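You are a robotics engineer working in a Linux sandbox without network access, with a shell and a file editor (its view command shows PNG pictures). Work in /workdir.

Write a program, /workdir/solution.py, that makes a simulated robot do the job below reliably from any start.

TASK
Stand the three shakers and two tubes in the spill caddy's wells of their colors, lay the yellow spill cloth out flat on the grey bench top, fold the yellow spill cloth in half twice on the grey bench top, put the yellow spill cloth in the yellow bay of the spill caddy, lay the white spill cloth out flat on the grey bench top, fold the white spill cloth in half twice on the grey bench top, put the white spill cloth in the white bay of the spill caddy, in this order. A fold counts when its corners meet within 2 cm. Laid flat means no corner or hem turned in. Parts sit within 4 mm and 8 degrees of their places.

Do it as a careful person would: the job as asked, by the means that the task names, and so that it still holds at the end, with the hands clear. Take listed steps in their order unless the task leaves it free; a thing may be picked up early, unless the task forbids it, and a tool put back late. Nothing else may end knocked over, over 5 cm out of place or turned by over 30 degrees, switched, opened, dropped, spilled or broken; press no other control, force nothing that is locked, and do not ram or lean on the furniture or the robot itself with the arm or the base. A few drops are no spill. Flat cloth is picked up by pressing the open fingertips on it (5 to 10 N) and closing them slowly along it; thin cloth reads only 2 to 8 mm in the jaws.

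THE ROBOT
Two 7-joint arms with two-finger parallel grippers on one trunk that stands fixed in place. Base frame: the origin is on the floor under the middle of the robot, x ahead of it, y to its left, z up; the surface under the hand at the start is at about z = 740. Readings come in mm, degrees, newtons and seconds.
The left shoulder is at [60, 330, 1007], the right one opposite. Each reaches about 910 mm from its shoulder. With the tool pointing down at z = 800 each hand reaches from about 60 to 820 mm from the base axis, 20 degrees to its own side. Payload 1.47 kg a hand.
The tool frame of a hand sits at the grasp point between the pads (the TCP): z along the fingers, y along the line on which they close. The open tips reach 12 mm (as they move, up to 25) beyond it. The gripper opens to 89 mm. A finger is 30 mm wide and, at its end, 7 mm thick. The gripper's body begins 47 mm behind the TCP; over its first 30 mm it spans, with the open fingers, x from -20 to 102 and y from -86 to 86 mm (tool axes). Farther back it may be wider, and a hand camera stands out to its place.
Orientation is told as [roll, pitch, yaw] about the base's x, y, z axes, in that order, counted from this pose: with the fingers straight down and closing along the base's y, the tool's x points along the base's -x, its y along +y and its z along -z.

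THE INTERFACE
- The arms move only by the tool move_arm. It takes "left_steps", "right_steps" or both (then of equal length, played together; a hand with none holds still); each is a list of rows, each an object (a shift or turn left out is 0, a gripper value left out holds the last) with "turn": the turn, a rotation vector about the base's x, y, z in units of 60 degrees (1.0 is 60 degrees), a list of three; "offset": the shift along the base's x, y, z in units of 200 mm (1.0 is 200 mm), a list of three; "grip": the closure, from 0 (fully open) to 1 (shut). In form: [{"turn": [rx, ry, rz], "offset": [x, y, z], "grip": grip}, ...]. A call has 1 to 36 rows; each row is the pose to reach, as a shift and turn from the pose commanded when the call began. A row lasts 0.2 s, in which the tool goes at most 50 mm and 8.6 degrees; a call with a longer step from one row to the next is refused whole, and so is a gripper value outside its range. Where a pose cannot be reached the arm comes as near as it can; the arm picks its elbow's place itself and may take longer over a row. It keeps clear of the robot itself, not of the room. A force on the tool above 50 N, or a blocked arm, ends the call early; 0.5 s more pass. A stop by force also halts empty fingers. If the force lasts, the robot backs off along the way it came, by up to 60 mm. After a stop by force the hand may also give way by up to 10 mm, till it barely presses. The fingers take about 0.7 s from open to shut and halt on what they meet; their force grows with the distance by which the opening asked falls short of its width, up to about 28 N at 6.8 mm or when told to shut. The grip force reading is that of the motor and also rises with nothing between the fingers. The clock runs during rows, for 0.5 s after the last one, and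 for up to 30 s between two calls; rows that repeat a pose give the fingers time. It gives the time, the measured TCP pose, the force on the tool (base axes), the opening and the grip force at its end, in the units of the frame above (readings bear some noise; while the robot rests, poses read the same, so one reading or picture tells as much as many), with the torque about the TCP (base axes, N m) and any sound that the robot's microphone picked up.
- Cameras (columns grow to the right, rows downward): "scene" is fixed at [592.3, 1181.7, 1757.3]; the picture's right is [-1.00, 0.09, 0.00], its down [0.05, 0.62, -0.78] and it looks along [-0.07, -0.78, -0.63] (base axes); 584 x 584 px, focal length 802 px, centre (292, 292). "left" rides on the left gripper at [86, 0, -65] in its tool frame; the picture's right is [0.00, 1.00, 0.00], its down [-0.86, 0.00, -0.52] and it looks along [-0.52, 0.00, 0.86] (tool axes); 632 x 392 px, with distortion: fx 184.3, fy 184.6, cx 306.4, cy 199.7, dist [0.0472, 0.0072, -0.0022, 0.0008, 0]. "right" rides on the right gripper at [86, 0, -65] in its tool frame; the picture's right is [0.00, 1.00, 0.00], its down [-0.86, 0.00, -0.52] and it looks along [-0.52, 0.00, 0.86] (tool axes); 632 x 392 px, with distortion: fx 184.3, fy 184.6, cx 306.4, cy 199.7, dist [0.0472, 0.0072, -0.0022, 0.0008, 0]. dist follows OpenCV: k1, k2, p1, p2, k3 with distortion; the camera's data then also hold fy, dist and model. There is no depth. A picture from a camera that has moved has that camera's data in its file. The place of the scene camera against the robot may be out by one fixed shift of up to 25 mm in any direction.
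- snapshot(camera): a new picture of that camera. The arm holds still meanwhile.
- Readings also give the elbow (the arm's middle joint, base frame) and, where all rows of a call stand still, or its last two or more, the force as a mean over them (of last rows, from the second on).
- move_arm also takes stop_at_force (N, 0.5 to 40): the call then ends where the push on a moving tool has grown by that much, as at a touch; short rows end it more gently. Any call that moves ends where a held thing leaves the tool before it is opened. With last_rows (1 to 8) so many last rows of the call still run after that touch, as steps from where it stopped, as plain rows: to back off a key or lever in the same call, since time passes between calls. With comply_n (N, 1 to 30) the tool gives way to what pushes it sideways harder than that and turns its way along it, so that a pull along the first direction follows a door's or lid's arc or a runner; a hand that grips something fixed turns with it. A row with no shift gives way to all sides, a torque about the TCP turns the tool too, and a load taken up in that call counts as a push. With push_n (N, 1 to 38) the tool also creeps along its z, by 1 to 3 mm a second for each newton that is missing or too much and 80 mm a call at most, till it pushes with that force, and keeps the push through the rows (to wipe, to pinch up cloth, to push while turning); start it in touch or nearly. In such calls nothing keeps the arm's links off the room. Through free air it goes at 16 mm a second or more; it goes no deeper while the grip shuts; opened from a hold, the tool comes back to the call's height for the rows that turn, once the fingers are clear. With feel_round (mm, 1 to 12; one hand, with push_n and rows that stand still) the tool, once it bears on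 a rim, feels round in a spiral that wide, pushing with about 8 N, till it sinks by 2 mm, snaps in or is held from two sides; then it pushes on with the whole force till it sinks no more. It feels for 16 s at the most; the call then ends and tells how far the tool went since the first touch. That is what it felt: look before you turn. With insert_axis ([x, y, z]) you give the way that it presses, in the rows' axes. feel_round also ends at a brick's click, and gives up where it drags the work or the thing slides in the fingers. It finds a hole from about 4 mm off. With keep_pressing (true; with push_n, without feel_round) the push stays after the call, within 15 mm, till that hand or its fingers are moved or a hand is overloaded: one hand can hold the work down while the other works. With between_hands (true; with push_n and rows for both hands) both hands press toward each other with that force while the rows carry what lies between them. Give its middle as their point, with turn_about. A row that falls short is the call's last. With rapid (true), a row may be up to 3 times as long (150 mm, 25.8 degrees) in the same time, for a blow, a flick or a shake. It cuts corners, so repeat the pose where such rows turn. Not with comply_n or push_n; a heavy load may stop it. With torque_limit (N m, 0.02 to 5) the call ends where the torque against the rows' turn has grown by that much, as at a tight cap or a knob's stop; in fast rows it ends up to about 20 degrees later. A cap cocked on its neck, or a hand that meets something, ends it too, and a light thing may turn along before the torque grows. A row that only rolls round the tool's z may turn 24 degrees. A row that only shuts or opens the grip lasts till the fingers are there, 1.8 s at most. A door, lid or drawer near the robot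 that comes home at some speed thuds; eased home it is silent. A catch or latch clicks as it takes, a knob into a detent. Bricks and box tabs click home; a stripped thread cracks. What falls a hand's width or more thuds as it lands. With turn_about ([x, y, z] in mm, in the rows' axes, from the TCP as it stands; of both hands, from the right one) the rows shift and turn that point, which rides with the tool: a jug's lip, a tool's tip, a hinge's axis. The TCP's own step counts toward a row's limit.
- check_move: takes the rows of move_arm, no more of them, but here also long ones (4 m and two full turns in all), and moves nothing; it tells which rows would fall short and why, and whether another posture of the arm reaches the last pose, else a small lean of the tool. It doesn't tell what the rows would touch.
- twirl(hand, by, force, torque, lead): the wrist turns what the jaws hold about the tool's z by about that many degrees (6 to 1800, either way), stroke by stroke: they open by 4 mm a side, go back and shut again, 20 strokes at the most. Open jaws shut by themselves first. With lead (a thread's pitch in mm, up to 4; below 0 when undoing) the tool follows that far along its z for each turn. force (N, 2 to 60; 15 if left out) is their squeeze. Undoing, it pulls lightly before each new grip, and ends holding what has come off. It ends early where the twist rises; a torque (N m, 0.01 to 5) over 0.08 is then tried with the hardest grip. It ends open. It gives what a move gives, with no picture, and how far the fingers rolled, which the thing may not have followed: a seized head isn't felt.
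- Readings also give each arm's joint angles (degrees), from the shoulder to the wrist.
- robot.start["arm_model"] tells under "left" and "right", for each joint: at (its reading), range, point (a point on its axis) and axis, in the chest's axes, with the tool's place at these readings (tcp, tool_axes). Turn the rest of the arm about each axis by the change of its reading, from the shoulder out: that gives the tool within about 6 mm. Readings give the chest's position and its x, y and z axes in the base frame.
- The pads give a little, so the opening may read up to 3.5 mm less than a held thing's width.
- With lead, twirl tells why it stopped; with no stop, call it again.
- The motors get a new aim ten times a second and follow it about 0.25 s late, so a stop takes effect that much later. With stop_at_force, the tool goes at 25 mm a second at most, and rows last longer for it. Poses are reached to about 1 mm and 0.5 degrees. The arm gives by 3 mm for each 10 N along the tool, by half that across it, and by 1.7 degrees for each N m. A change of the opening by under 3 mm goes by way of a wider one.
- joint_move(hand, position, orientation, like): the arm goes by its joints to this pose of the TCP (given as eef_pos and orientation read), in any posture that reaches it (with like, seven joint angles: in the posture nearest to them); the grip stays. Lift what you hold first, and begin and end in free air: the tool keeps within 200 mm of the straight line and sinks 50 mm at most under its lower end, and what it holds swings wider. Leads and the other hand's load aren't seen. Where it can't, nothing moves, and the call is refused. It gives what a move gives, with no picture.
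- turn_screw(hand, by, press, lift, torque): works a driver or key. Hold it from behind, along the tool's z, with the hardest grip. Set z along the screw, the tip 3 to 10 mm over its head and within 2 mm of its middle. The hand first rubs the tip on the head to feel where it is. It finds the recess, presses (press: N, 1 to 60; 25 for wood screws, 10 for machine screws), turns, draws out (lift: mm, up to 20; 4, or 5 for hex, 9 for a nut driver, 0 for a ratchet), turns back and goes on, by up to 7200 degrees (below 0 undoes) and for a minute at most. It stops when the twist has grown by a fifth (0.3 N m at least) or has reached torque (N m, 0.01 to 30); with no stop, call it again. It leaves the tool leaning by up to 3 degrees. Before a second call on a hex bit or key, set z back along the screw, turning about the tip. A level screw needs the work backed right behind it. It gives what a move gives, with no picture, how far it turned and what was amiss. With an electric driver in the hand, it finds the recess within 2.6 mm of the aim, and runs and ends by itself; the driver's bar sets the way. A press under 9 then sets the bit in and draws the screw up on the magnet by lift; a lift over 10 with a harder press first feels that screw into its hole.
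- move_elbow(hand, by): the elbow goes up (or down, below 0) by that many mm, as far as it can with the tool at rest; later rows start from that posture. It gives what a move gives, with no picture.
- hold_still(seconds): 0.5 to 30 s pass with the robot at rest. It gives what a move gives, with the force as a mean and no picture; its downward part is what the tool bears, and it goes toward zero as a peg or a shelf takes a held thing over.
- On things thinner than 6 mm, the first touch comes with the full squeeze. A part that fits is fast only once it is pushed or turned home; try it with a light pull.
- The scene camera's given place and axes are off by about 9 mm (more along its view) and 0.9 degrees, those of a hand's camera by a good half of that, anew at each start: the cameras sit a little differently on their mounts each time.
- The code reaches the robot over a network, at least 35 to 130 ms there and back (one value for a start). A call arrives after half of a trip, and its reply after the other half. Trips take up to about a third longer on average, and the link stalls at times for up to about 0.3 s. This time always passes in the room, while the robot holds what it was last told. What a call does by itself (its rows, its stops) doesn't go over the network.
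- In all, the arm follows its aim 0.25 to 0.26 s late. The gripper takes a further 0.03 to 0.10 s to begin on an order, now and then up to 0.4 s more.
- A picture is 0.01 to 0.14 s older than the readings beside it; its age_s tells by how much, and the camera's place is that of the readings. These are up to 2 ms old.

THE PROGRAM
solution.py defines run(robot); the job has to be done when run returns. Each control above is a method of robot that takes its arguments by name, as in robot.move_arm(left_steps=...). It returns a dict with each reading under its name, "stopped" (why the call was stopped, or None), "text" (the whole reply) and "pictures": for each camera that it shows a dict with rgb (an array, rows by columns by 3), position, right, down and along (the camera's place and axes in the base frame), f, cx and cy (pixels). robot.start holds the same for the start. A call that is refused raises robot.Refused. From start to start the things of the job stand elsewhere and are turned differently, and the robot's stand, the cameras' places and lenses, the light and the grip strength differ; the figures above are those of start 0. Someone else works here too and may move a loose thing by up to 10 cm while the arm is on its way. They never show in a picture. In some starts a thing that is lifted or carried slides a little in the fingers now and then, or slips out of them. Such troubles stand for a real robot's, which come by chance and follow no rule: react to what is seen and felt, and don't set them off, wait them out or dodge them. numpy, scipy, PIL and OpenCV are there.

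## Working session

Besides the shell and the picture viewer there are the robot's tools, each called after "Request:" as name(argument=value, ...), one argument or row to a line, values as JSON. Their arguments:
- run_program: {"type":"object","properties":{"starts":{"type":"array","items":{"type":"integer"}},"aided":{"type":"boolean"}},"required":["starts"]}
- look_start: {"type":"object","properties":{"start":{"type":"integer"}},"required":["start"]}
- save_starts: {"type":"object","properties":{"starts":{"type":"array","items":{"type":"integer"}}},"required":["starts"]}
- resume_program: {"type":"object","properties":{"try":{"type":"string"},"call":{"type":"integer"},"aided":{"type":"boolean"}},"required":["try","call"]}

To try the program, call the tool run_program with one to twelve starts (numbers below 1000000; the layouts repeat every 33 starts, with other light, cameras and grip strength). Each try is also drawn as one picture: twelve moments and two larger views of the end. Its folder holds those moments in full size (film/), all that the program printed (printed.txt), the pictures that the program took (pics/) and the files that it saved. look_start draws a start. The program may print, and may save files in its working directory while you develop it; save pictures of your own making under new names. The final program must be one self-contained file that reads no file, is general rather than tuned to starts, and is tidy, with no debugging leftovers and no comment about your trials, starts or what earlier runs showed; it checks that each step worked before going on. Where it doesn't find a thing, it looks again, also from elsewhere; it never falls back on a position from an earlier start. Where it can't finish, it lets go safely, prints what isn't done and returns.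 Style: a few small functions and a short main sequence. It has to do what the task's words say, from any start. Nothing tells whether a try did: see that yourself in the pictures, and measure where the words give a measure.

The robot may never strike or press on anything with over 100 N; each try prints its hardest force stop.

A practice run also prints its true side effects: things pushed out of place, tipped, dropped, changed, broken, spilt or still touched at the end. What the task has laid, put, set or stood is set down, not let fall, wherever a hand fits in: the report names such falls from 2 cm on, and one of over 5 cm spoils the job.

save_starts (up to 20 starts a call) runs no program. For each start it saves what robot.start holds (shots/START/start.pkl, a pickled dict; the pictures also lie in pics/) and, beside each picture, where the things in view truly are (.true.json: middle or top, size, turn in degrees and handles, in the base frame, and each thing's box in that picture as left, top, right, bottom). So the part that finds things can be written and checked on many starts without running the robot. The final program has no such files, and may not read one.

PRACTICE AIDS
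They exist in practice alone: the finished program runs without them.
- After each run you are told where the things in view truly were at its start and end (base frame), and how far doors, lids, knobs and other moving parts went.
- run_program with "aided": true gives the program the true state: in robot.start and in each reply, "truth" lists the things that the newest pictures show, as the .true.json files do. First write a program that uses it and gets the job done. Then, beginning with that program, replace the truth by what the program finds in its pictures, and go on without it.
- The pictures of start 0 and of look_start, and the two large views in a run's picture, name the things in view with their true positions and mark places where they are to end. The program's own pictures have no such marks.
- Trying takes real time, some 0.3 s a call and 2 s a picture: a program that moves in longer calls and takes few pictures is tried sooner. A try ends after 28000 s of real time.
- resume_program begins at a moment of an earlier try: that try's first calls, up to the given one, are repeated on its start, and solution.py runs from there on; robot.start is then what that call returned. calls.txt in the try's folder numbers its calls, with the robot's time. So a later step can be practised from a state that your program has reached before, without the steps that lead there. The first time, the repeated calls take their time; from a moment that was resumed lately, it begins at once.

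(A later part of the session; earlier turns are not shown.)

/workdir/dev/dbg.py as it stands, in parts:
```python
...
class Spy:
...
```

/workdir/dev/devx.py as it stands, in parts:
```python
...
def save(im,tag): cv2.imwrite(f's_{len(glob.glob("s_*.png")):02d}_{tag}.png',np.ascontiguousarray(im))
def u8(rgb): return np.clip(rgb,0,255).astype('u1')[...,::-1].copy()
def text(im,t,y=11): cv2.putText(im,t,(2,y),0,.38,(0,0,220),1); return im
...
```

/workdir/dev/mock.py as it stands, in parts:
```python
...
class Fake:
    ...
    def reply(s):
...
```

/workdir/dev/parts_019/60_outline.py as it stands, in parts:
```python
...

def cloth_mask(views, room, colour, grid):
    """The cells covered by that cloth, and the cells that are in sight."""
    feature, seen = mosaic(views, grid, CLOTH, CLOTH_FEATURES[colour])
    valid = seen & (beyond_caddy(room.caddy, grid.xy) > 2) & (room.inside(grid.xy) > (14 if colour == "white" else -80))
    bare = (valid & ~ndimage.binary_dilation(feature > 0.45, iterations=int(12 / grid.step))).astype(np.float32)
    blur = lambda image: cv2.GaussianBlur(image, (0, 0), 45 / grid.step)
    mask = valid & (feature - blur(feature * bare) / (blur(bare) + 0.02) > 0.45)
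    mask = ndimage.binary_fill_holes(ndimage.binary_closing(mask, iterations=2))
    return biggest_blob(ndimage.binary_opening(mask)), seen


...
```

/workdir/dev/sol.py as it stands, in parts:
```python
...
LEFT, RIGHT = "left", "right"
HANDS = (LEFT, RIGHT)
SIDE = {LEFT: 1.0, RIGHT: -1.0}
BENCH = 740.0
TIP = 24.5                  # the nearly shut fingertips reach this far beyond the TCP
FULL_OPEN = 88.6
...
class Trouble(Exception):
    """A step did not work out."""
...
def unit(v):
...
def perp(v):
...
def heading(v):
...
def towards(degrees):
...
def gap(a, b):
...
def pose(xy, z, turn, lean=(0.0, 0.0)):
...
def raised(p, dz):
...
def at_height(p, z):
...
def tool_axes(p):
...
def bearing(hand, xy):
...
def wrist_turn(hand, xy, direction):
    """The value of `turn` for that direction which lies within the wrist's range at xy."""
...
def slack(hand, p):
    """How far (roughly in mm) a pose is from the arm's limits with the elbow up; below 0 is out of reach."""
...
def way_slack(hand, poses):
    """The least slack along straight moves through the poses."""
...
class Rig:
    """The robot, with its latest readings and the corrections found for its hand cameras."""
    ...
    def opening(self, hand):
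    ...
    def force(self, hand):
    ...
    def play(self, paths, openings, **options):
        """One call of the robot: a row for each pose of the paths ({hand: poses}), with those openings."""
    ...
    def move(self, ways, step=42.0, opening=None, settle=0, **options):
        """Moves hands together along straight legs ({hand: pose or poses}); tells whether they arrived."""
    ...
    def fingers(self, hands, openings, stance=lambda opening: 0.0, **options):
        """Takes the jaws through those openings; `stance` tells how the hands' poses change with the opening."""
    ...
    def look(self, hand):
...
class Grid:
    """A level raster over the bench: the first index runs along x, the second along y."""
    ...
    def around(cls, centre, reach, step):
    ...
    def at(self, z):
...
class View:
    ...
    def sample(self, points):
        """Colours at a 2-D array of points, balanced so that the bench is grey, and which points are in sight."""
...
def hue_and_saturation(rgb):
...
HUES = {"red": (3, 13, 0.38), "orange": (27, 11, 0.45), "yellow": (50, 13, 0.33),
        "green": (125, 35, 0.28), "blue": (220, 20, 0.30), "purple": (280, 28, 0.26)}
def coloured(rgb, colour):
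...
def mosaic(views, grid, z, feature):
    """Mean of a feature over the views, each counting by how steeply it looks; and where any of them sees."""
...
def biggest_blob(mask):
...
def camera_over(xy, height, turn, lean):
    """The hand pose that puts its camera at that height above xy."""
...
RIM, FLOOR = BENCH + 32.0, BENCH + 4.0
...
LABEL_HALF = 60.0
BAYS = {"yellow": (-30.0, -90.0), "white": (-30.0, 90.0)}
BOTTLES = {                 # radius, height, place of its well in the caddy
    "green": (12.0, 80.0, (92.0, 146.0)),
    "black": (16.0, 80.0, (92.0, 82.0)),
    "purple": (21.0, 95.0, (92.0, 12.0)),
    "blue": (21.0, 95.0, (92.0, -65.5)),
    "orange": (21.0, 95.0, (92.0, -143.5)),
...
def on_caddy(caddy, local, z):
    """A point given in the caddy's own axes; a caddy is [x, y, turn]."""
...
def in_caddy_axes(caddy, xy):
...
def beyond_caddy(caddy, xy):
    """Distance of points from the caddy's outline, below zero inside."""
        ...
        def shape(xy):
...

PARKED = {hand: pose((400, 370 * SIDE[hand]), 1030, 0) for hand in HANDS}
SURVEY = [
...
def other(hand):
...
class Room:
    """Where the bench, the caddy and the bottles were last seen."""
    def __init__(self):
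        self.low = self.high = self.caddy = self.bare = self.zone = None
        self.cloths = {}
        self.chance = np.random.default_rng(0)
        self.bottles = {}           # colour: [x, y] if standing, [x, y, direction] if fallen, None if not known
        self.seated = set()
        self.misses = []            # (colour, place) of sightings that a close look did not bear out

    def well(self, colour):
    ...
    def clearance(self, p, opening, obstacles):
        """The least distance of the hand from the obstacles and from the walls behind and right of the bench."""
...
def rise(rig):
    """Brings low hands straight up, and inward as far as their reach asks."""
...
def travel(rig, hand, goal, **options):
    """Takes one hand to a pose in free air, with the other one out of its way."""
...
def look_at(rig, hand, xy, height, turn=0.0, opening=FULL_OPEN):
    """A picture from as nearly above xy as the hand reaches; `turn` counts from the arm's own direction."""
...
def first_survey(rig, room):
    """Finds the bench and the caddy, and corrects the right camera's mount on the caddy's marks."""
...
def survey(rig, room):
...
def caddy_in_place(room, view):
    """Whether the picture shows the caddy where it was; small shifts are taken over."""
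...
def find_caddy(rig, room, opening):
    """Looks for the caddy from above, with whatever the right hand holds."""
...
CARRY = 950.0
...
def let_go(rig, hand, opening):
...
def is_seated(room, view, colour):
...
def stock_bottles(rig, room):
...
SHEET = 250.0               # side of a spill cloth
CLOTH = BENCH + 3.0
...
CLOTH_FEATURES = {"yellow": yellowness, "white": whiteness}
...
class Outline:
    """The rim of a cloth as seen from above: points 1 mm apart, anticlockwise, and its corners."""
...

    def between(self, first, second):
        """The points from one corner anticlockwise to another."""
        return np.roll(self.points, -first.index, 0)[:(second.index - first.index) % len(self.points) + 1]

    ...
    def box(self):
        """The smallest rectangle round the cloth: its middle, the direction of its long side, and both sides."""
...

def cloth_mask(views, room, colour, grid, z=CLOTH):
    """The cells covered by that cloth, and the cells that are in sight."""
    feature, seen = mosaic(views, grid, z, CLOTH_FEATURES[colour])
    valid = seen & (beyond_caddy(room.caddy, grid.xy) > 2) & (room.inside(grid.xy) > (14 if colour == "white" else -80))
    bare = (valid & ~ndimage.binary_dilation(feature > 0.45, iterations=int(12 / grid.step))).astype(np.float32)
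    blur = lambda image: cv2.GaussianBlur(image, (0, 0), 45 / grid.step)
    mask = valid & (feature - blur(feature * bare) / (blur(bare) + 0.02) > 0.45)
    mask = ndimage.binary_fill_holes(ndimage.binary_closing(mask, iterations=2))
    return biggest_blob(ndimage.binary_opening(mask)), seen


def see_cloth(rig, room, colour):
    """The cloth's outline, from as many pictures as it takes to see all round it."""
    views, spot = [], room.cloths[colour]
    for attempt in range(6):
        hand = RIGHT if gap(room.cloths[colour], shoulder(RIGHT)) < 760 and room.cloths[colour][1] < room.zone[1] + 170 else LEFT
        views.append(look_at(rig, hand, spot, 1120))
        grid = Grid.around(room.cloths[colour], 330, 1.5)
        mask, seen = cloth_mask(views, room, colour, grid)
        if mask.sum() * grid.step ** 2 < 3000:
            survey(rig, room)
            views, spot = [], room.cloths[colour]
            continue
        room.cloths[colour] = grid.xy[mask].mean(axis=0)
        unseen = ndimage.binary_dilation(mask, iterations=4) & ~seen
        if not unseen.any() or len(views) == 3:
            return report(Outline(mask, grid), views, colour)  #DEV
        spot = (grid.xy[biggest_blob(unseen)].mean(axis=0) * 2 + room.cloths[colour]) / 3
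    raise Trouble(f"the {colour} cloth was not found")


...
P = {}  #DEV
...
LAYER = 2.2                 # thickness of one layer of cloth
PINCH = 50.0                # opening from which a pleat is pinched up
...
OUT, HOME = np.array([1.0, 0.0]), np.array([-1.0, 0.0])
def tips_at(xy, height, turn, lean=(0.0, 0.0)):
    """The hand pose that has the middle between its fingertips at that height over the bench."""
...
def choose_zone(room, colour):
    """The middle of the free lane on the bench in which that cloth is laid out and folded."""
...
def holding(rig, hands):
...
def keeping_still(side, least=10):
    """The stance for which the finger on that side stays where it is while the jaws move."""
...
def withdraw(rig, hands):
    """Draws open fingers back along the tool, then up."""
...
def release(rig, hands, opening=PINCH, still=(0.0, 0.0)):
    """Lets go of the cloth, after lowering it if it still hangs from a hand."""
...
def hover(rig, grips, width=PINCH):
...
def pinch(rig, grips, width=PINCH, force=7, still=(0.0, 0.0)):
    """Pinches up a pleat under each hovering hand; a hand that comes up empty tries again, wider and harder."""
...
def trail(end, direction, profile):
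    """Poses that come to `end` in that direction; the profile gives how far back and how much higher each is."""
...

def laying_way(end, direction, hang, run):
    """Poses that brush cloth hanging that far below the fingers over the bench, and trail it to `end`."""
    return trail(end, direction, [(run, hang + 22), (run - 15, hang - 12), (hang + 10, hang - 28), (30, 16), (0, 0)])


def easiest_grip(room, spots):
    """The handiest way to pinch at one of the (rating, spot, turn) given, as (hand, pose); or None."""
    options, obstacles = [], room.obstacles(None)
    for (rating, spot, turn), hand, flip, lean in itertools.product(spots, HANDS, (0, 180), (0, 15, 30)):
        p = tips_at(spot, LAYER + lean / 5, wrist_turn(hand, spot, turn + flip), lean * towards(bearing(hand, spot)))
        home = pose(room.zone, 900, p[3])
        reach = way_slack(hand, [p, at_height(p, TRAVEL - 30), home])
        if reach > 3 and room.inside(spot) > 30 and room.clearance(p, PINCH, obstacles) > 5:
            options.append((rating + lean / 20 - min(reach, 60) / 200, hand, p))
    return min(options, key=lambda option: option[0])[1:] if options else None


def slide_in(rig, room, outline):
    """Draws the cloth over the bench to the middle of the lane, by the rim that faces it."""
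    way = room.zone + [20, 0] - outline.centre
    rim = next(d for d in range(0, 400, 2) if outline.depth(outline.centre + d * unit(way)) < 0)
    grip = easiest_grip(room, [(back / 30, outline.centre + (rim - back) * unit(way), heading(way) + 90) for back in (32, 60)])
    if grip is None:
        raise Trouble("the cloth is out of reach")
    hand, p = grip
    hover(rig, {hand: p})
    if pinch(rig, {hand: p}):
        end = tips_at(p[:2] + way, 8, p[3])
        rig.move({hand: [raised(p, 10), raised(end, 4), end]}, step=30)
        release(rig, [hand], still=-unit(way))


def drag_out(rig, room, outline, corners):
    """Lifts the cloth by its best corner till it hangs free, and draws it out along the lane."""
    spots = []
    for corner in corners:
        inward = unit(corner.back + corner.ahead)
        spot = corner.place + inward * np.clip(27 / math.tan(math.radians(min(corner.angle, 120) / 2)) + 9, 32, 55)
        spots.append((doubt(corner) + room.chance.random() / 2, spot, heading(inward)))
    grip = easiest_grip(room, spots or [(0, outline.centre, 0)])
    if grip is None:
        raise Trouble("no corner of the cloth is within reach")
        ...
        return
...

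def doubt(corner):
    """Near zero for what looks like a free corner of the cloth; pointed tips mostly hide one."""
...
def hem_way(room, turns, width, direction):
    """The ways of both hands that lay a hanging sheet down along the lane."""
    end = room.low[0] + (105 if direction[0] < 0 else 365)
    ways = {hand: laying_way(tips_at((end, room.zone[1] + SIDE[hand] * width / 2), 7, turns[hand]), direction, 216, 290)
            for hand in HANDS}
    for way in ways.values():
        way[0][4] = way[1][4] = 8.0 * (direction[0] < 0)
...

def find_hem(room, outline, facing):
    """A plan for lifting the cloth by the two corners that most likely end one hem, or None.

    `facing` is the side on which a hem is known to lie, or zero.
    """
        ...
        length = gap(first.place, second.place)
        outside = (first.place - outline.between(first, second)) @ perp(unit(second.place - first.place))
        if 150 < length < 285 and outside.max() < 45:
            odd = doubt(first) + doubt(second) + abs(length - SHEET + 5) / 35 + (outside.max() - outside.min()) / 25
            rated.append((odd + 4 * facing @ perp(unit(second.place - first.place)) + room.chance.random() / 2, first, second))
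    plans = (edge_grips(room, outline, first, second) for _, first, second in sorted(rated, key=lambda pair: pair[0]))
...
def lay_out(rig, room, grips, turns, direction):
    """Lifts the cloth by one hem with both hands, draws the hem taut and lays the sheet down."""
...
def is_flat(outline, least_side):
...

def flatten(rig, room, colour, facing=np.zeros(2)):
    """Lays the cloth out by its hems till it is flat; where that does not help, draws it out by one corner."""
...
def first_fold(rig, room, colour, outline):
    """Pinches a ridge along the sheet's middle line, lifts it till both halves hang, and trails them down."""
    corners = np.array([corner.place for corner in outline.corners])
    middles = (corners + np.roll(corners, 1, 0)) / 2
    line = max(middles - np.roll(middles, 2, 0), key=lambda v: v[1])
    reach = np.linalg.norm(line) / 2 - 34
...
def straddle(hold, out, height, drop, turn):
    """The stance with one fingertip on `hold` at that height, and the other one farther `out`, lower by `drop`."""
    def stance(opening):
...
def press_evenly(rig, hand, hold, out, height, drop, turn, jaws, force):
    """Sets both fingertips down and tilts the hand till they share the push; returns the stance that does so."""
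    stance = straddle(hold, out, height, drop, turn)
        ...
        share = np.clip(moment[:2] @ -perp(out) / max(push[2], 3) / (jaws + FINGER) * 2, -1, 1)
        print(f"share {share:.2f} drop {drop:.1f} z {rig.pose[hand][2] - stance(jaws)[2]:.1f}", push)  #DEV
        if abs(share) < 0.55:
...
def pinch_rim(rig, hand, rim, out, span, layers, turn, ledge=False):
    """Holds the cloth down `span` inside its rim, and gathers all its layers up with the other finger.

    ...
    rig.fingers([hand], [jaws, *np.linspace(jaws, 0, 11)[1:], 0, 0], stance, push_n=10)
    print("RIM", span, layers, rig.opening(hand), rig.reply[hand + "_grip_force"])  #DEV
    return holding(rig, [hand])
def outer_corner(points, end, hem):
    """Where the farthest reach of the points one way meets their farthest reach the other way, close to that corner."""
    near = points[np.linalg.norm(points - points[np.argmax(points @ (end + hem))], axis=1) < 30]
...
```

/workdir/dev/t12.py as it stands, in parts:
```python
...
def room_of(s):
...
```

View /workdir/dev/view/a.png

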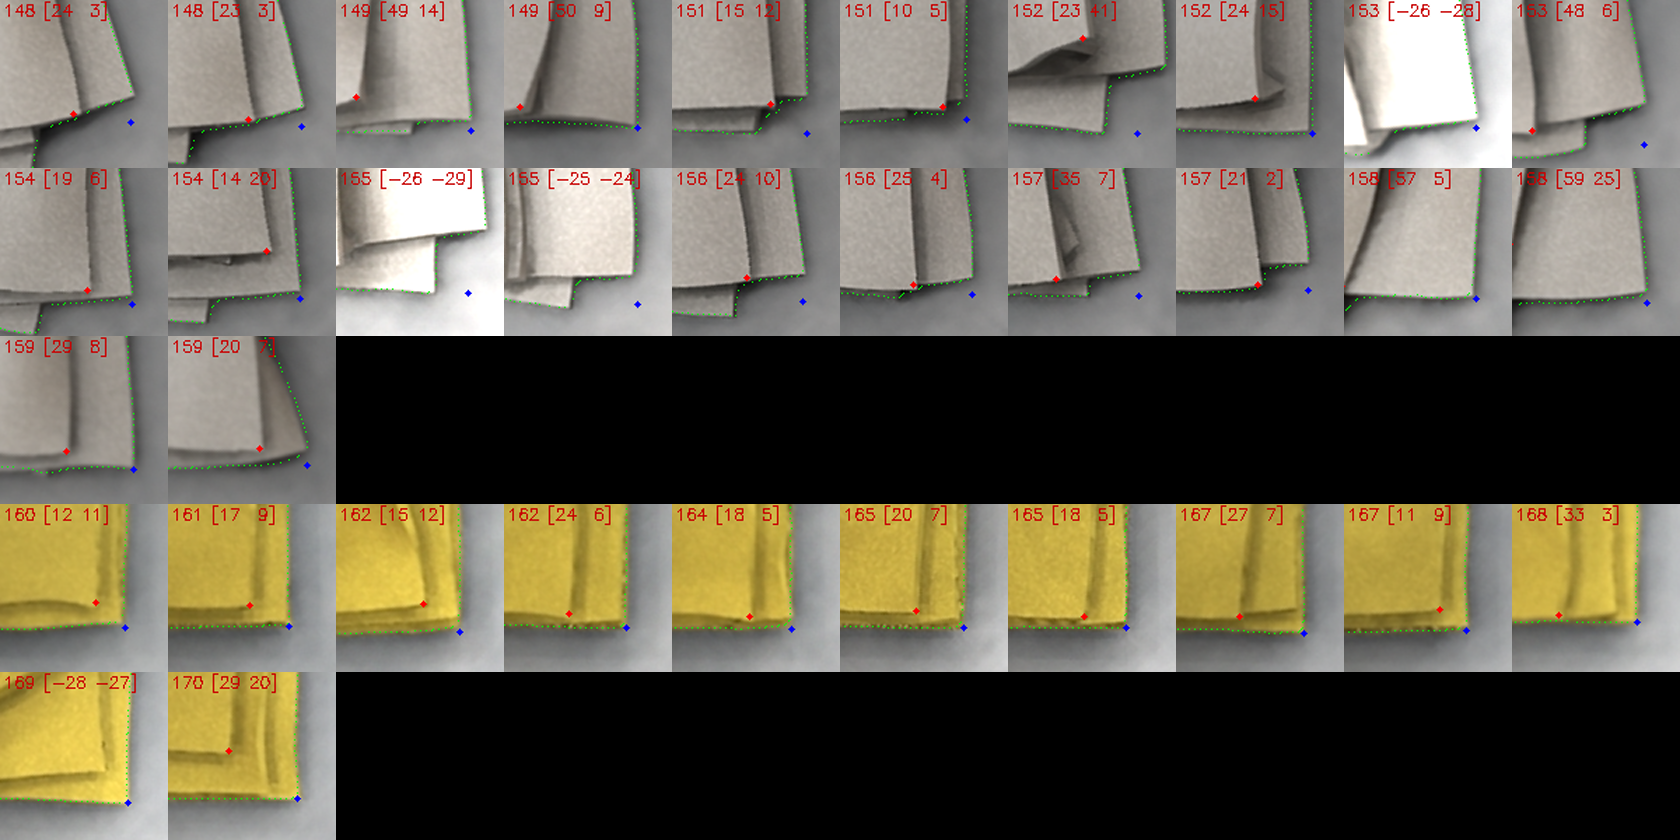

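```bash
cd /workdir
python3 - <<'E'
import re
p='dev/parts/70_cloth.py'; s=open(p).read()
def rep(a,b):
    global s
    assert s.count(a)==1,a
    s=s.replace(a,b)
rep('''def laying_way(end, direction, hang, run):
    """Poses that brush cloth hanging that far below the fingers over the bench, and trail it to `end`."""
    return trail(end, direction, [(run, hang + 22), (run - 15, hang - 12), (hang + 10, hang - 28), (30, 16), (0, 0)])


''','')
rep('''    """The handiest way to pinch at one of the (rating, spot, turn) given, as (hand, pose); or None."""
    options, obstacles = [], room.obstacles(None)
    for (rating, spot, turn), hand, flip, lean in itertools.product(spots, HANDS, (0, 180), (0, 15, 30)):
        p = tips_at(spot, LAYER + lean / 5, wrist_turn(hand, spot, turn + flip), lean * towards(bearing(hand, spot)))
''','''    """The handiest way to pinch at one of the (rating, spot, height, turn) given, as (hand, pose)."""
    options, obstacles = [], room.obstacles(None)
    for (rating, spot, height, turn), hand, flip, lean in itertools.product(spots, HANDS, (0, 180), (0, 15, 30, 42)):
        p = tips_at(spot, height + lean / 5, wrist_turn(hand, spot, turn + flip), lean * towards(bearing(hand, spot)))
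''')
rep('''            options.append((rating + lean / 20 - min(reach, 60) / 200, hand, p))
    return min(options, key=lambda option: option[0])[1:] if options else None
''','''            options.append((rating + lean / 20 - min(reach, 60) / 200 + room.chance.random() / 2, hand, p))
    if not options:
        raise Trouble("the cloth is out of reach")
    return min(options, key=lambda option: option[0])[1:]
''')
rep('''    rim = next(d for d in range(0, 400, 2) if outline.depth(outline.centre + d * unit(way)) < 0)
    grip = easiest_grip(room, [(back / 30, outline.centre + (rim - back) * unit(way), heading(way) + 90) for back in (32, 60)])
    if grip is None:
        raise Trouble("the cloth is out of reach")
    hand, p = grip
''','''    rim = outline.rim(outline.centre, unit(way))
    hand, p = easiest_grip(room, [(back / 30 + swing / 30, rim - back * unit(way), LAYER, heading(way) + 90 + swing)
                                  for back in (32, 60, 90) for swing in (0, 45, 90)])
''')
a=s.index('def drag_out'); b=s.index('    hover(rig, {hand: p})\n    if not pinch(rig, {hand: p}):\n        return\n')
s=s[:a]+'''def corner_spots(outline):
    """Places for pinching the cloth, as easiest_grip takes them; free corners are best."""
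    yield 4, outline.centre, LAYER, 0
    for corner in outline.corners:
        inward = unit(corner.back + corner.ahead)
        depth = np.clip(27 / math.tan(math.radians(min(corner.angle, 120) / 2)) + 9, 32, 55)
        yield doubt(corner), corner.place + depth * inward, LAYER, heading(inward)


def drag_out(rig, room, spots):
    """Lifts the cloth by one of those spots till it hangs free, and draws it out along the lane."""
    hand, p = easiest_grip(room, spots)
'''+s[b:]
rep('''    ways = {hand: laying_way(tips_at((end, room.zone[1] + SIDE[hand] * width / 2), 7, turns[hand]), direction, 216, 290)
            for hand in HANDS}
''','''    profile = ((290, 234), (282, 206), (205, 168), (30, 16), (0, 0))
    ways = {hand: trail(tips_at((end, room.zone[1] + SIDE[hand] * width / 2), 7, turns[hand]), direction, profile) for hand in HANDS}
''')
rep('''def find_hem(room, outline, facing):''','''def find_hem(room, outline, shun):''')
rep('''    `facing` is the side on which a hem is known to lie, or zero.''','''    The longer the vector `shun`, the more the rim on that side is avoided.''')
rep('''        outside = (first.place - outline.between(first, second)) @ perp(unit(second.place - first.place))
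''','''        outward = -perp(unit(second.place - first.place))
        outside = (outline.between(first, second) - first.place) @ outward
''')
rep('''odd + 4 * facing @ perp(unit(second.place - first.place)) + room''','''odd + max(shun @ outward, 0) + room''')
a=s.index('def flatten')
s=s[:a]+'''def flatten(rig, room, colour, shun):
    """Lays the cloth out by its hems till it is flat; where no hem shows, draws it out by one corner."""
    near_misses = 0
    for _ in range(45):
        outline = see_cloth(rig, room, colour)
        if is_flat(outline, SHEET - 9.5 - 0.6 * near_misses):
            return outline
        near_misses += outline.area > 0.88 * SHEET ** 2
        plan, shun = find_hem(room, outline, shun), np.zeros(2)
        if gap(outline.centre, room.zone) > 160:
            P["tag"] = "slide"  #DEV
            slide_in(rig, room, outline)
        elif plan is None:
            P["tag"] = "drag"  #DEV
            drag_out(rig, room, corner_spots(outline))
        else:
            P["tag"] = "lay"  #DEV
            lay_out(rig, room, *plan)
            shun = 1.8 * plan[2]
        room.cloths[colour] = room.zone + [30, 0]
    raise Trouble(f"the {colour} cloth does not lie flat")


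'''
open(p,'w').write(s)

p='dev/parts/60_outline.py'; s=open(p).read()
rep('''    def between(self''','''    def rim(self, inside, out):
        """Where a line from a point inside the outline leaves it."""
        return next(inside + d * out for d in itertools.count() if self.depth(inside + d * out) < 0.5)

    def side(self, direction):
        """The outward direction of that side of the outline which most nearly faces this way."""
        long = self.box()[1]
        return max((long, -long, perp(long), -perp(long)), key=lambda side: side @ direction)

    def between(self''')
rep('def cloth_mask(views, room, colour, grid, z=CLOTH):','def cloth_mask(views, room, colour, grid):')
rep('mosaic(views, grid, z, CLOTH_FEATURES[colour])','mosaic(views, grid, CLOTH, CLOTH_FEATURES[colour])')
rep('''    views, spot = [], room.cloths[colour]
    for attempt in range(6):
''','''    views, spot = [], room.cloths.setdefault(colour, room.zone)
    for _ in range(6):
''')
open(p,'w').write(s)

p='dev/parts/40_room.py'; s=open(p).read()
rep('pose((400, 370 * SIDE[hand]), 1030, 0)','pose((400, 450 * SIDE[hand]), 1030, 0)')
rep('self.low = self.high = self.caddy = self.bare = self.zone = None','self.low = self.high = self.caddy = self.bare = self.zone = self.crease = self.free_end = None')
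open(p,'w').write(s)
E
cat > dev/parts/80_fold.py <<'E'
# ---------------------------------------------------------------- folding

FINGER = 7.0                # thickness of a fingertip
STRIP_SPAN, PACK_SPAN = 48.0, 58.0      # how far inside its rim a strip, and a twice folded pack, are held
RIGHTWARD = np.array([0.0, -1.0])


def plan_folds(room):
    """Chooses where the first crease is to lie and which end goes over then, for the most reach and room."""
    obstacles = room.obstacles(None)

    def ease(plan):
        crease, out = plan
        middle = crease - 50 * OUT
        poses = [(RIGHT, tips_at(crease + 91 * RIGHTWARD, 13, -90)), (LEFT, tips_at(middle + 85 * out, 0, 0, -16 * out)),
                 (LEFT, tips_at(middle - 105 * out, 26, 0, 38 * out)), (RIGHT, tips_at(crease - 100 * out, 0, 90, -15 * OUT))]
        rims = middle + [(x, y) for x in (-70, 0, 70) for y in (135 * out[1], -170 * out[1])]
        free = min(beyond_caddy(room.caddy, rims).min(), *(room.clearance(p, PINCH, obstacles) for _, p in poses))
        return min(40, 2 * free, *(slack(hand, p) for hand, p in poses)) - abs(crease[1] - room.zone[1]) / 5 - 4 * out[1]

    plans = [(room.zone + [90, shift], out) for shift in range(-60, 61, 15) for out in (RIGHTWARD, -RIGHTWARD)]
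    room.crease, room.free_end = max(plans, key=ease)


def unroll(rig):
    """Pins the trailed cloth with the rear fingers, lets the held crease fall forward, and strokes it flat."""
    thickness = max(10, *(rig.opening(hand) for hand in HANDS))
    rig.move({hand: raised(rig.aim[hand], -20) for hand in HANDS}, step=4, stop_at_force=3)
    rig.fingers(HANDS, [0, 0, 0], push_n=5)
    rig.fingers(HANDS, [0, *np.linspace(thickness, PINCH, 6)[1:], PINCH, PINCH], keeping_still(HOME, thickness), push_n=5)
    rig.move({hand: [raised(rig.aim[hand], 5), rig.aim[hand] + [40, 0, 5, 0, 0, 0]] for hand in HANDS}, step=6)
    withdraw(rig, HANDS)


def first_fold(rig, room, colour, outline):
    """Pinches a ridge along the sheet's middle line, lifts it till both halves hang, and trails them down.

    The jaws stand a little askew. That gives the lower half a lead, which it uses up on the outside of the second fold.
    """
    corners = np.array([corner.place for corner in outline.corners])
    middles = (corners + np.roll(corners, 1, 0)) / 2
    line = max(middles - np.roll(middles, 2, 0), key=lambda v: v[1])
    reach = np.linalg.norm(line) / 2 - 34
    grips, ways = {}, {}
    for hand in HANDS:
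        spot = corners.mean(0) + SIDE[hand] * reach * unit(line) + 2.5 * perp(unit(line))
        grips[hand] = tips_at(spot, LAYER, wrist_turn(hand, spot, heading(SIDE[hand] * line) - 10 * room.free_end[1]))
        end = tips_at(room.crease + [0, SIDE[hand] * reach], 13, 90 * SIDE[hand])
        ways[hand] = trail(end, OUT, ((230, 114), (215, 80), (102, 64), (30, 16), (0, 0)))
    hover(rig, grips)
    if pinch(rig, grips):
        room.cloths[colour] = room.crease - 45 * OUT
        lift = {hand: [raised(p, 125), raised(ways[hand][0], 12)] for hand, p in grips.items()}
        if rig.move(lift, step=20, settle=2) and rig.move(ways, step=20) and holding(rig, HANDS):
            unroll(rig)
        else:
            release(rig, HANDS, 36, HOME)


def straddle(hold, out, height, drop, turn):
    """The stance with one fingertip on `hold` at that height, and the other one farther `out`, lower by `drop`."""
    def stance(opening):
        span = max(opening, 2.4 * abs(drop), 10) + FINGER
        tilt = math.degrees(math.asin(drop / span))
        return tips_at(hold + out * (span - FINGER) / 2, height - drop * (1 - FINGER / span) / 2, turn, -tilt * out)
    return stance


def press_evenly(rig, hand, hold, out, height, turn, jaws):
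    """Sets both fingertips down and tilts the hand till they share the push; returns the stance that does so."""
    drop = height + 1
    stance = straddle(hold, out, height, drop, turn)
    rig.move({hand: raised(stance(jaws), 24)}, step=25, settle=2, opening=jaws)
    idle_force, idle_moment = rig.force(hand), rig.moment(hand)
    rig.move({hand: raised(stance(jaws), -3)}, step=6, stop_at_force=5)
    rig.fingers([hand], [jaws] * 4, push_n=10)
    for _ in range(3):
        push = rig.force(hand) - idle_force
        moment = 1000 * (rig.moment(hand) - idle_moment) - np.cross(TIP * tool_axes(rig.pose[hand])[:, 2], push)
        share = np.clip(moment[:2] @ -perp(out) / max(push[2], 3) / (jaws + FINGER) * 2, -1, 1)
        print(f"share {share:.2f} drop {drop:.1f} z {rig.pose[hand][2] - stance(jaws)[2]:.1f}", push)  #DEV
        if abs(share) < 0.55:
            break
        drop -= 1.2 * share
        level = straddle(hold, out, height, drop, turn)
        rig.play({hand: [rig.aim[hand] + level(jaws) - stance(jaws)] * 5}, [jaws] * 5, push_n=10)
        stance = level
    return stance


def pinch_rim(rig, hand, rim, out, span, layers, turn):
    """Holds the cloth down `span` inside its rim, and gathers all its layers up with the other finger."""
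    jaws = span + FINGER
    hover(rig, {hand: tips_at(rim + (jaws / 2 - span) * out, 0, turn)}, jaws)
    stance = press_evenly(rig, hand, rim - span * out, out, layers * LAYER, turn, jaws)
    rig.fingers([hand], [jaws, *np.linspace(jaws, 0, 11)[1:], 0, 0], stance, push_n=10)
    if rig.opening(hand) > 19:
        rig.fingers([hand], [0])
    print("RIM", span, layers, rig.opening(hand), rig.reply[hand + "_grip_force"])  #DEV
    return holding(rig, [hand])


def outer_corner(points, end, hem):
    """Where the farthest reach of the points one way meets their farthest reach the other way, close to that corner."""
    near = points[np.linalg.norm(points - points[np.argmax(points @ (end + hem))], axis=1) < 30]
    return (near @ end).max() * end + (near @ hem).max() * hem


def second_fold(rig, room, colour, strip):
    """Takes the strip by one end and turns it over onto the other."""
    out, hem = strip.side(room.free_end), strip.side(HOME)
    near, far = (outer_corner(strip.points, way, hem) - 52 * hem for way in (out, -out))
    rim = strip.rim(near - 40 * out, out)
    lead = np.clip(1.3 * (strip.box()[2] - SHEET - 1), 3, 13)
    start, goal = rim - (STRIP_SPAN - 5) * out, far + (STRIP_SPAN + 5 - lead) * out
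    turn = min((wrist_turn(LEFT, rim, heading(way)) for way in (hem, -hem)), key=lambda turn: abs(turn - bearing(LEFT, rim)))
    if pinch_rim(rig, LEFT, rim, out, STRIP_SPAN, 2, turn):
        room.cloths[colour] = far + 35 * out - 10 * hem
        arc = ((0.03, 28, -8), (0.23, 58, 6), (0.5, 68, 19), (0.8, 55, 30), (1, 26, 38))
        rig.move({LEFT: [tips_at(start + along * (goal - start), up, turn, lean * out) for along, up, lean in arc]}, step=14, settle=2)
    release(rig, [LEFT], 42, 0.79 * out)


def close_look(rig, room, xy, direction):
    """A picture from low over xy, with the camera on that side of the hand if there is reach and room."""
    obstacles = room.obstacles(None)
    choices = (camera_over(xy, BENCH + height, wrist_turn(RIGHT, xy, direction + swing), lean)
               for height in (170, 205, 245) for lean in (17, 30, 42) for swing in (0, 90, -90, 180))
    p = max(choices, key=lambda p: min(way_slack(RIGHT, [p, at_height(p, 930)]), room.clearance(p, FULL_OPEN, obstacles), 12))
    travel(rig, RIGHT, [at_height(p, 930), p], opening=FULL_OPEN)
    return rig.look(RIGHT)


def corner_gap(rig, room, outline, end, hem, level):
    """How far the corner of the uppermost layer lies from the outermost corner, in a close picture.

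    The uppermost layer ends where the shade first falls off, going outward; `level` is the stack's middle height.
    """
    corner = outer_corner(outline.points, end, hem)
    view = close_look(rig, room, corner + 25 * (end + hem), heading(end + hem))
    local = Grid((-64, -64), (26, 26), 0.6).xy
    rgb, seen = view.sample(np.dstack([corner + local @ [end, hem], np.full(local.shape[:2], level)]))
    logs = np.log(cv2.GaussianBlur(rgb, (0, 0), 2.2))
    tint = logs - logs.mean(axis=-1, keepdims=True)
    own, ground = (np.median(tint[abs(local.max(axis=-1) - ring) < 8], axis=0) for ring in (-40, 16))
    cloth = biggest_blob(ndimage.binary_opening(seen & ((tint - (own + ground) / 2) @ (own - ground) > 0), np.ones((7, 7))))
    top = cloth.copy()
    for axis, blur in enumerate(((1.2, 3.5), (3.5, 1.2))):
        shade = ndimage.gaussian_filter(np.log(rgb[..., :2].mean(axis=-1)), blur)
        top &= ~np.maximum.accumulate(ndimage.correlate1d(shade, [1, 0, 0, 0, 0, -1, 0], axis) > 0.07, axis)
    cells = local[biggest_blob(ndimage.binary_opening(top, np.ones((11, 11))))]
    if not len(cells):
        return math.inf
    short = outer_corner(local[cloth], *np.eye(2)) - cells[np.argmax(cells.sum(axis=1))]
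    P["close"](rgb, outline, outer_corner(local[cloth], *np.eye(2)), short)  #DEV
    return np.linalg.norm(np.maximum(short - 5.5, 0))


def has_size(outline, length, width):
    """Whether the outline is about a rectangle with its sides within those limits."""
    _, _, long, short = outline.box()
    return length[0] < long < length[1] and width[0] < short < width[1] and outline.area > 0.86 * long * short


def is_strip(outline):
    return has_size(outline, (244, 266), (118, 136))


def is_pack(outline):
    return has_size(outline, (124, 146), (120, 142))


def make_strip(rig, room, colour):
    """Lays the cloth out flat and folds it in half, over again till its corners meet."""
    shun = np.zeros(2)
    for _ in range(8):
        first_fold(rig, room, colour, flatten(rig, room, colour, shun))
        P["tag"] = "fold1"  #DEV
        strip, shun = see_cloth(rig, room, colour), 4 * OUT
        if is_strip(strip) and all(corner_gap(rig, room, strip, strip.side(way), strip.side(HOME), BENCH + 6) < 12
                                   for way in (-room.free_end, room.free_end)):
            return strip
    raise Trouble(f"the {colour} cloth could not be folded in half")


def make_pack(rig, room, colour):
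    """Brings the cloth from any state to twice folded; returns its outline and the ways its open sides face."""
    for tolerance in np.linspace(16.5, 19.5, 7):
        outline = make_strip(rig, room, colour)
        for _ in range(3):
            second_fold(rig, room, colour, outline)
            P["tag"] = "fold2"  #DEV
            outline = see_cloth(rig, room, colour)
            if not is_strip(outline):
                break
        end, hem = outline.side(-room.free_end), outline.side(HOME)
        if is_pack(outline) and corner_gap(rig, room, outline, end, hem, BENCH + 8) < tolerance:
            return outline, end, hem
    raise Trouble(f"the {colour} cloth could not be folded twice")


# ---------------------------------------------------------------- stowing

OFF_MIDDLE = 10.0           # a pack is held this far toward its open end
OVERHANG = 6.0              # and laid this far toward its open corner, so that it covers the bay's label there


def bay_middle(room, colour):
    return on_caddy(room.caddy, BAYS[colour], FLOOR)[:2]


def bay_ways(room, colour, depth, flip, handed):
    """Ways to lay a hanging pack into its bay, as (cost, the ways its open sides then face, poses).

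    `flip` turns the crease side into the hand's camera side, and `handed` tells on which side the open end is.
    """
    middle, obstacles = bay_middle(room, colour), room.obstacles(None)
    ahead, hang, run = towards(bearing(RIGHT, middle)), depth - PACK_SPAN, depth / 2 - PACK_SPAN + 8 - OVERHANG
    profile = ((-65, hang + 26, 0), (-65, hang - 2, 0), (-38, hang - 12, 5), (run - 22, 38, 15), (run, 14, 15))
    for quarter, lean in itertools.product(range(4), (0, 10, 20, 30, 40)):
        out = towards(room.caddy[2] + 90 * quarter)
        end, turn = handed * perp(out), wrist_turn(RIGHT, middle, heading(out) + flip)
        way = [tips_at(middle + (OFF_MIDDLE + OVERHANG) * end + along * out, FLOOR - BENCH + up, turn, lean * ahead - tilt * out)
               for along, up, tilt in profile]
        spare = way_slack(RIGHT, [at_height(way[0], 940), *way])
        free = min(room.clearance(way[-1] + [*(14 * out), 0, 0, 0, 0], PACK_SPAN + 5, obstacles),
                   *(room.clearance(p, 20, obstacles) for p in way))
        awkward = lean * (0.2 + abs(ahead @ perp(out)) + max(ahead @ out, 0)) / 10
        yield awkward - min(spare, 20) / 20 - min(free, 10) / 10 + max(-spare, 0) + 50 * (free < 1), (end, -out), way


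def stow(rig, room, colour, pack, end, hem):
    """Lifts the pack by its crease side and lays it into its bay; returns the ways its open sides face there, or None."""
    rim = pack.rim(pack.box()[0] + OFF_MIDDLE * end, -hem)
    depth, handed = np.ptp(pack.points @ hem), np.sign(hem @ perp(end))

    def best_way(flip):
        return min(bay_ways(room, colour, depth, flip, handed), key=lambda way: way[0])

    def pick_turn(flip):
        return wrist_turn(RIGHT, rim, heading(-hem) + flip)

    def cost(flip):
        picking = [tips_at(rim + hem * PACK_SPAN / 2, up, pick_turn(flip), 15 * hem) for up in (0, 100)]
        return best_way(flip)[0] + max(-way_slack(RIGHT, picking), 0)

    flip = min((90, -90), key=cost)
    lift = [tips_at(rim + hem * (PACK_SPAN + back), up, pick_turn(flip)) for back, up in ((2, 45), (37, depth - PACK_SPAN + 30))]
    carried = (pinch_rim(rig, RIGHT, rim, -hem, PACK_SPAN, 4, pick_turn(flip)) and rig.move({RIGHT: lift}, step=14, settle=3)
               and rig.move({RIGHT: [at_height(p, CARRY) for p in (lift[-1], best_way(flip)[2][0])]}, step=30, settle=2))
    if not carried:
        return release(rig, [RIGHT], PACK_SPAN + 5, hem)
    if not caddy_in_place(room, rig.look(RIGHT)):
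        print("CADDY MOVED?")  #DEV
        find_caddy(rig, room, opening=None)
    _, sides, way = best_way(flip)
    print("bay", flip, best_way(flip)[0], sides, way[0])  #DEV
    rig.move({RIGHT: [at_height(way[0], CARRY), *way]}, step=14)
    release(rig, [RIGHT], PACK_SPAN + 5, sides[1])
    return sides


def cloth_on_caddy(rig, room, colour, spot):
    """A raster over the caddy, and its cells that show that cloth or the bay's label of the same colour."""
    view, grid = look_at(rig, RIGHT, spot, 1030), Grid.around(room.caddy, 230, 1.5)
    rgb, seen = view.sample(grid.at(FLOOR + 10))
    rgb = cv2.GaussianBlur(rgb, (0, 0), 0.8)
    mask = coloured(rgb, colour) if colour in HUES else hue_and_saturation(rgb)[1] < 0.22
    mask &= seen & (beyond_caddy(room.caddy, grid.xy) < -3) & (in_caddy_axes(room.caddy, grid.xy)[..., 0] < 66)
    P["bay"](view, room, colour, grid, mask)  #DEV
    return grid, ndimage.binary_opening(ndimage.binary_fill_holes(mask), np.ones((5, 5)))


def lies_in_bay(rig, room, colour, sides, tolerance):
    """Whether the cloth lies within its bay, and still folded."""
    grid, mask = cloth_on_caddy(rig, room, colour, bay_middle(room, colour))
    if not mask.any():
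        return False
    outline = Outline(biggest_blob(mask), grid)
    inside = abs(in_caddy_axes(room.caddy, outline.points) - BAYS[colour]).max() < 94
    P["tag"] = "bay"; print("INBAY", inside, outline.box(), outline.area ** .5)  #DEV
    return inside and has_size(outline, (124, 165), (118, 150)) and corner_gap(rig, room, outline, *sides, FLOOR + 8) < tolerance


def fetch_back(rig, room, colour):
    """Takes the cloth back to the lane if any of it lies in or on the caddy."""
    for _ in range(4):
        grid, mask = cloth_on_caddy(rig, room, colour, on_caddy(room.caddy, (-30, 0), RIM)[:2])
        from_bays = {name: abs(in_caddy_axes(room.caddy, grid.xy) - bay).max(axis=-1) for name, bay in BAYS.items()}
        off_label = from_bays[colour] - LABEL_HALF
        if ndimage.binary_opening(mask & (off_label > 1), iterations=2).sum() * grid.step ** 2 < 500:
            return
        depth = ndimage.distance_transform_edt(mask) * grid.step
        heights = np.where(np.minimum(*from_bays.values()) < 62, FLOOR + 8, RIM + 6) - BENCH
        cells = room.chance.permutation(np.argwhere(depth >= min(24, 0.7 * depth.max())))[:25]
        drag_out(rig, room, [(-min(off_label[i, j], 20) / 20, grid.xy[i, j], heights[i, j], bearing(RIGHT, grid.xy[i, j])) for i, j in cells])
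        room.cloths[colour] = room.zone


def put_away(rig, room, colour):
    """Lays a cloth out, folds it twice and stows it; starts over where a step has not worked."""
    for tolerance in (18.5, 19, 19.5, 20, 20):
        choose_zone(room, colour)
        plan_folds(room)
        print("zone", colour, room.zone, room.crease, room.free_end); P["tag"] = "first"  #DEV
        sides = stow(rig, room, colour, *make_pack(rig, room, colour))
        if sides is not None and lies_in_bay(rig, room, colour, sides, tolerance):
            return print("STOWED", colour)  #DEV
            return
        fetch_back(rig, room, colour)
    raise Trouble(f"the {colour} cloth does not lie folded in its bay")


E
cat > dev/parts/90_main.py <<'E'
# ---------------------------------------------------------------- the job

def check_bottles(rig, room):
    """Looks at all wells once more, and stocks again any that has lost its bottle."""
    for colour in BOTTLES:
        if not is_seated(room, look_at(rig, RIGHT, room.well(colour), 1030), colour):
            room.seated.discard(colour)
            room.bottles[colour] = None
    stock_bottles(rig, room)


def clear_hands(rig, room):
    """Sets down whatever a hand still holds, and takes both hands away."""
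    for hand in HANDS:
        if 1.2 < rig.opening(hand) < 45 and rig.reply[hand + "_grip_force"] > 3:
            if room.caddy is not None and beyond_caddy(room.caddy, rig.aim[hand][:2]) < 80:
                choose_zone(room, "white")
                travel(rig, hand, [at_height(rig.aim[hand], CARRY), pose(room.zone, CARRY, *rig.aim[hand][3:4], rig.aim[hand][4:])])
            rig.move({hand: at_height(rig.aim[hand], BENCH + 30)}, step=12, stop_at_force=4)
            let_go(rig, hand, FULL_OPEN)
    rise(rig)
    rig.move(PARKED, opening=FULL_OPEN)


def run(robot):
    rig, room = Rig(robot), Room()
    to_do = ["the shakers and tubes", *(f"the {colour} cloth" for colour in BAYS)]
    try:
        first_survey(rig, room)
        print('bench', room.low, room.high, 'caddy', room.caddy, 'mount', rig.mount[RIGHT])  #DEV
        stock_bottles(rig, room)
        to_do.pop(0)
        for colour in BAYS:
            survey(rig, room)
            put_away(rig, room, colour)
            to_do.pop(0)
        to_do.append("the last check of the shakers and tubes")
        check_bottles(rig, room)
        print("ALL DONE")  #DEV
    except (Trouble, robot.Refused) as trouble:
        print(f"Stopped, because {trouble}. Not done: {', '.join(to_do)}.")
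    finally:
        clear_hands(rig, room)
E
cat > dev/devx2.py <<'E'
from sol import *
from devx import save,u8,text
def close(rgb,outline,outer,short):
    im=u8(rgb*165/np.median(rgb[:40,:40,1])); px=lambda p:tuple(int(x) for x in ((p+64)/.6)[::-1])
    cv2.circle(im,px(outer-short+2),1,(0,0,255),-1); cv2.circle(im,px(outer),1,(255,0,0),-1); im=im[10:140,10:140].transpose(1,0,2).copy()
    b=outline.box(); g=np.linalg.norm(np.maximum(short-5.5,0)); text(im,f'{b[2]:.0f}x{b[3]:.0f} {g:.1f}'); save(im,P['tag'])
    print('GAP',P['tag'],f'{b[2]:.0f} {b[3]:.0f} short {short[0]-5.5:.1f} {short[1]-5.5:.1f} gap {g:.1f}')
def bay(view,room,colour,grid,mask):
    a=np.arange(-104,104,.8); u=towards(room.caddy[2]); xy=bay_middle(room,colour)+a[None,:,None]*u-a[:,None,None]*perp(u)
    rgb=view.sample(np.dstack([xy,np.full(xy.shape[:2],754.)]))[0]; im=u8(rgb*175/np.percentile(rgb[...,1],90))
    ij=((xy-grid.low)/grid.step).round().astype(int).clip(0,mask.shape[0]-1); m=mask[ij[...,0],ij[...,1]]
    im[m&~ndimage.binary_erosion(m)&(np.indices(m.shape).sum(0)%5==0)]=(0,255,0); save(im,'view')
P['close']=close; P['bay']=bay
E
cat > solution.py <<'E'
import sys; sys.path.insert(0,'/workdir/dev')
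import sol, devx2
from dbg import *
END=1
def run(robot):
    np.set_printoptions(precision=1,suppress=True,linewidth=250)
    s=Spy(robot); s.stop=END
    try: sol.run(s)
    except Exception: print(traceback.format_exc())
E
sh dev/build.sh; cd dev; python3 - <<'E'
from t12 import *
import time
for s in range(33):
    r=room_of(s); o=[]; ob=r.obstacles(None)
    for c in BAYS:
        choose_zone(r,c); plan_folds(r); out=r.free_end; m=r.crease-50*OUT
        poses = [(RIGHT, tips_at(r.crease + 91 * RIGHTWARD, 13, -90)), (LEFT, tips_at(m + 85 * out, 0, 0, -16 * out)),(LEFT, tips_at(m - 105 * out, 26, 0, 38 * out)), (RIGHT, tips_at(r.crease - 100 * out, 0, 90, -15 * OUT))]
        hw=min(r.clearance(p,50,ob) for d in (HOME,OUT) for p in hem_way(r,{LEFT:90,RIGHT:-90},205,d)[RIGHT])
        t=time.time(); best=[min(bay_ways(r,c,130,f,np.sign(HOME@perp(-out))),key=lambda w:w[0]) for f in (90,-90)]
        o.append(f"z{r.zone[1]:4.0f} s{r.crease[1]-r.zone[1]:4.0f} {'RL'[int(out[1]>0)]} sl{min(slack(h,p) for h,p in poses):4.0f} cl{min(r.clearance(p,50,ob) for h,p in poses):4.0f} hw{hw:4.0f} bay "+' '.join(f'{b[0]:.1f}/{np.linalg.norm(b[2][0][4:]):.0f}' for b in best))
    print(f'{s:2d}',' | '.join(o))
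print(time.time()-t)
E
```

```text
 0 z  20 s  30 L sl  37 cl  46 hw  51 bay -2.0/0 -2.0/0 | z  20 s  30 L sl  37 cl  46 hw  51 bay -2.0/0 -2.0/0
 1 z -82 s   0 R sl  -2 cl 115 hw  92 bay -2.0/0 -2.0/0 | z  20 s  30 L sl  37 cl 175 hw 187 bay -2.0/0 -2.0/0
 2 z  94 s   0 L sl  71 cl  23 hw  54 bay -2.0/0 -2.0/0 | z  94 s   0 L sl  71 cl  23 hw  54 bay -2.0/0 -2.0/0
 3 z  18 s  45 L sl  48 cl  76 hw  69 bay -2.0/0 -2.0/0 | z  20 s  30 L sl  37 cl  64 hw  70 bay -2.0/0 -2.0/0
 4 z  30 s  60 L sl  40 cl  65 hw  53 bay -2.0/0 -2.0/0 | z  30 s  60 L sl  40 cl  65 hw  53 bay 0.1/10 -0.5/10
 5 z  54 s  15 L sl  53 cl  30 hw  45 bay -2.0/0 -2.0/0 | z  54 s  15 L sl  53 cl  30 hw  45 bay -2.0/0 -2.0/0
 6 z -82 s  30 R sl  19 cl  94 hw  59 bay -2.0/0 -2.0/0 | z  20 s -30 R sl  25 cl 131 hw 145 bay -2.0/0 -2.0/0
 7 z  20 s -30 R sl  25 cl 127 hw 145 bay -2.0/0 -2.0/0 | z  20 s -30 R sl  25 cl 127 hw 145 bay -2.0/0 -2.0/0
 8 z  22 s  30 L sl  39 cl  46 hw  53 bay -2.0/0 -2.0/0 | z  22 s  30 L sl  39 cl  46 hw  53 bay -2.0/0 -2.0/0
 9 z 110 s -15 R sl  -7 cl   0 hw  25 bay -1.5/0 -2.0/0 | z 180 s  30 L sl  51 cl  29 hw  48 bay -2.0/0 -2.0/0
10 z  18 s  45 L sl  48 cl  89 hw  67 bay -2.0/0 -2.0/0 | z  20 s  30 L sl  37 cl  77 hw  68 bay -1.3/0 -2.0/0
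11 z  20 s  30 L sl  37 cl  77 hw  57 bay -2.0/0 -2.0/0 | z  20 s  30 L sl  37 cl  77 hw  57 bay -2.0/0 -2.0/0
12 z -32 s  60 R sl  22 cl 218 hw 148 bay -2.0/0 -2.0/0 | z  20 s  30 L sl  37 cl 172 hw 198 bay -2.0/0 -1.6/0
13 z  54 s  15 L sl  53 cl  29 hw  41 bay -2.0/0 -2.0/0 | z  54 s  15 L sl  53 cl  29 hw  41 bay -2.0/0 -2.0/0
14 z  18 s  45 L sl  48 cl 100 hw  81 bay -2.0/0 -2.0/0 | z  20 s  30 L sl  37 cl  90 hw  83 bay -2.0/0 -2.0/0
15 z  94 s  15 L sl  69 cl  28 hw  44 bay -2.0/0 -2.0/0 | z  94 s  15 L sl  69 cl  28 hw  44 bay -2.0/0 -2.0/0
16 z -32 s  60 R sl  22 cl 149 hw  81 bay -2.0/0 -2.0/0 | z  20 s  30 L sl  37 cl 128 hw 127 bay -2.0/0 -2.0/0
17 z  42 s  45 L sl  37 cl  46 hw  37 bay -2.0/0 -2.0/0 | z  42 s  45 L sl  37 cl  46 hw  37 bay -2.0/0 -2.0/0
18 z  20 s  30 L sl  37 cl  46 hw  50 bay -2.0/0 -2.0/0 | z  20 s  30 L sl  37 cl  46 hw  50 bay -2.0/0 -2.0/0
19 z  90 s  15 L sl  51 cl  28 hw  44 bay -2.0/0 -2.0/0 | z  90 s  15 L sl  51 cl  28 hw  44 bay -2.0/0 -2.0/0
20 z -82 s   0 R sl  -2 cl 226 hw 196 bay -0.1/10 -0.2/10 | z  20 s  30 L sl  37 cl 260 hw 293 bay -2.0/0 -2.0/0
21 z  20 s -30 R sl  25 cl  85 hw  93 bay -2.0/0 -2.0/0 | z  20 s -30 R sl  25 cl  85 hw  93 bay -2.0/0 -2.0/0
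22 z 118 s  15 L sl  65 cl  30 hw  43 bay -2.0/0 -2.0/0 | z 118 s  15 L sl  65 cl  30 hw  43 bay -2.0/0 -2.0/0
23 z  20 s -30 R sl  25 cl 128 hw 146 bay -0.4/10 0.0/10 | z  20 s -30 R sl  25 cl 128 hw 146 bay -2.0/0 -2.0/0
24 z  62 s  45 L sl  69 cl  19 hw   4 bay -2.0/0 -2.0/0 | z 106 s  15 L sl  67 cl  30 hw  48 bay -2.0/0 -2.0/0
25 z  20 s -30 R sl  25 cl  55 hw  74 bay -2.0/0 -2.0/0 | z  20 s -30 R sl  25 cl  55 hw  74 bay -2.0/0 -2.0/0
26 z  98 s   0 L sl  46 cl  20 hw  52 bay -2.0/0 -1.8/0 | z  98 s   0 L sl  46 cl  20 hw  52 bay -2.0/0 -2.0/0
27 z  26 s  30 L sl  42 cl  53 hw  45 bay -2.0/0 -2.0/0 | z  34 s  30 L sl  49 cl  59 hw  53 bay -2.0/0 -2.0/0
28 z 132 s  15 L sl  63 cl  28 hw  24 bay -2.0/0 -0.7/10 | z 146 s   0 L sl  63 cl  27 hw  37 bay -2.0/0 -2.0/0
29 z  78 s  15 L sl  71 cl  29 hw  50 bay -2.0/0 -2.0/0 | z  78 s  15 L sl  71 cl  29 hw  50 bay -2.0/0 -0.5/10
30 z  18 s  45 L sl  48 cl  74 hw  63 bay -2.0/0 -2.0/0 | z  20 s  30 L sl  37 cl  63 hw  65 bay -2.0/0 -2.0/0
31 z  30 s  30 L sl  45 cl  34 hw  31 bay -2.0/0 -2.0/0 | z  42 s  15 L sl  43 cl  32 hw  43 bay -2.0/0 -2.0/0
32 z -32 s  60 R sl  22 cl 147 hw  81 bay -2.0/0 -2.0/0 | z  20 s  30 L sl  37 cl 128 hw 127 bay -2.0/0 -2.0/0
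0.14842844009399414
```

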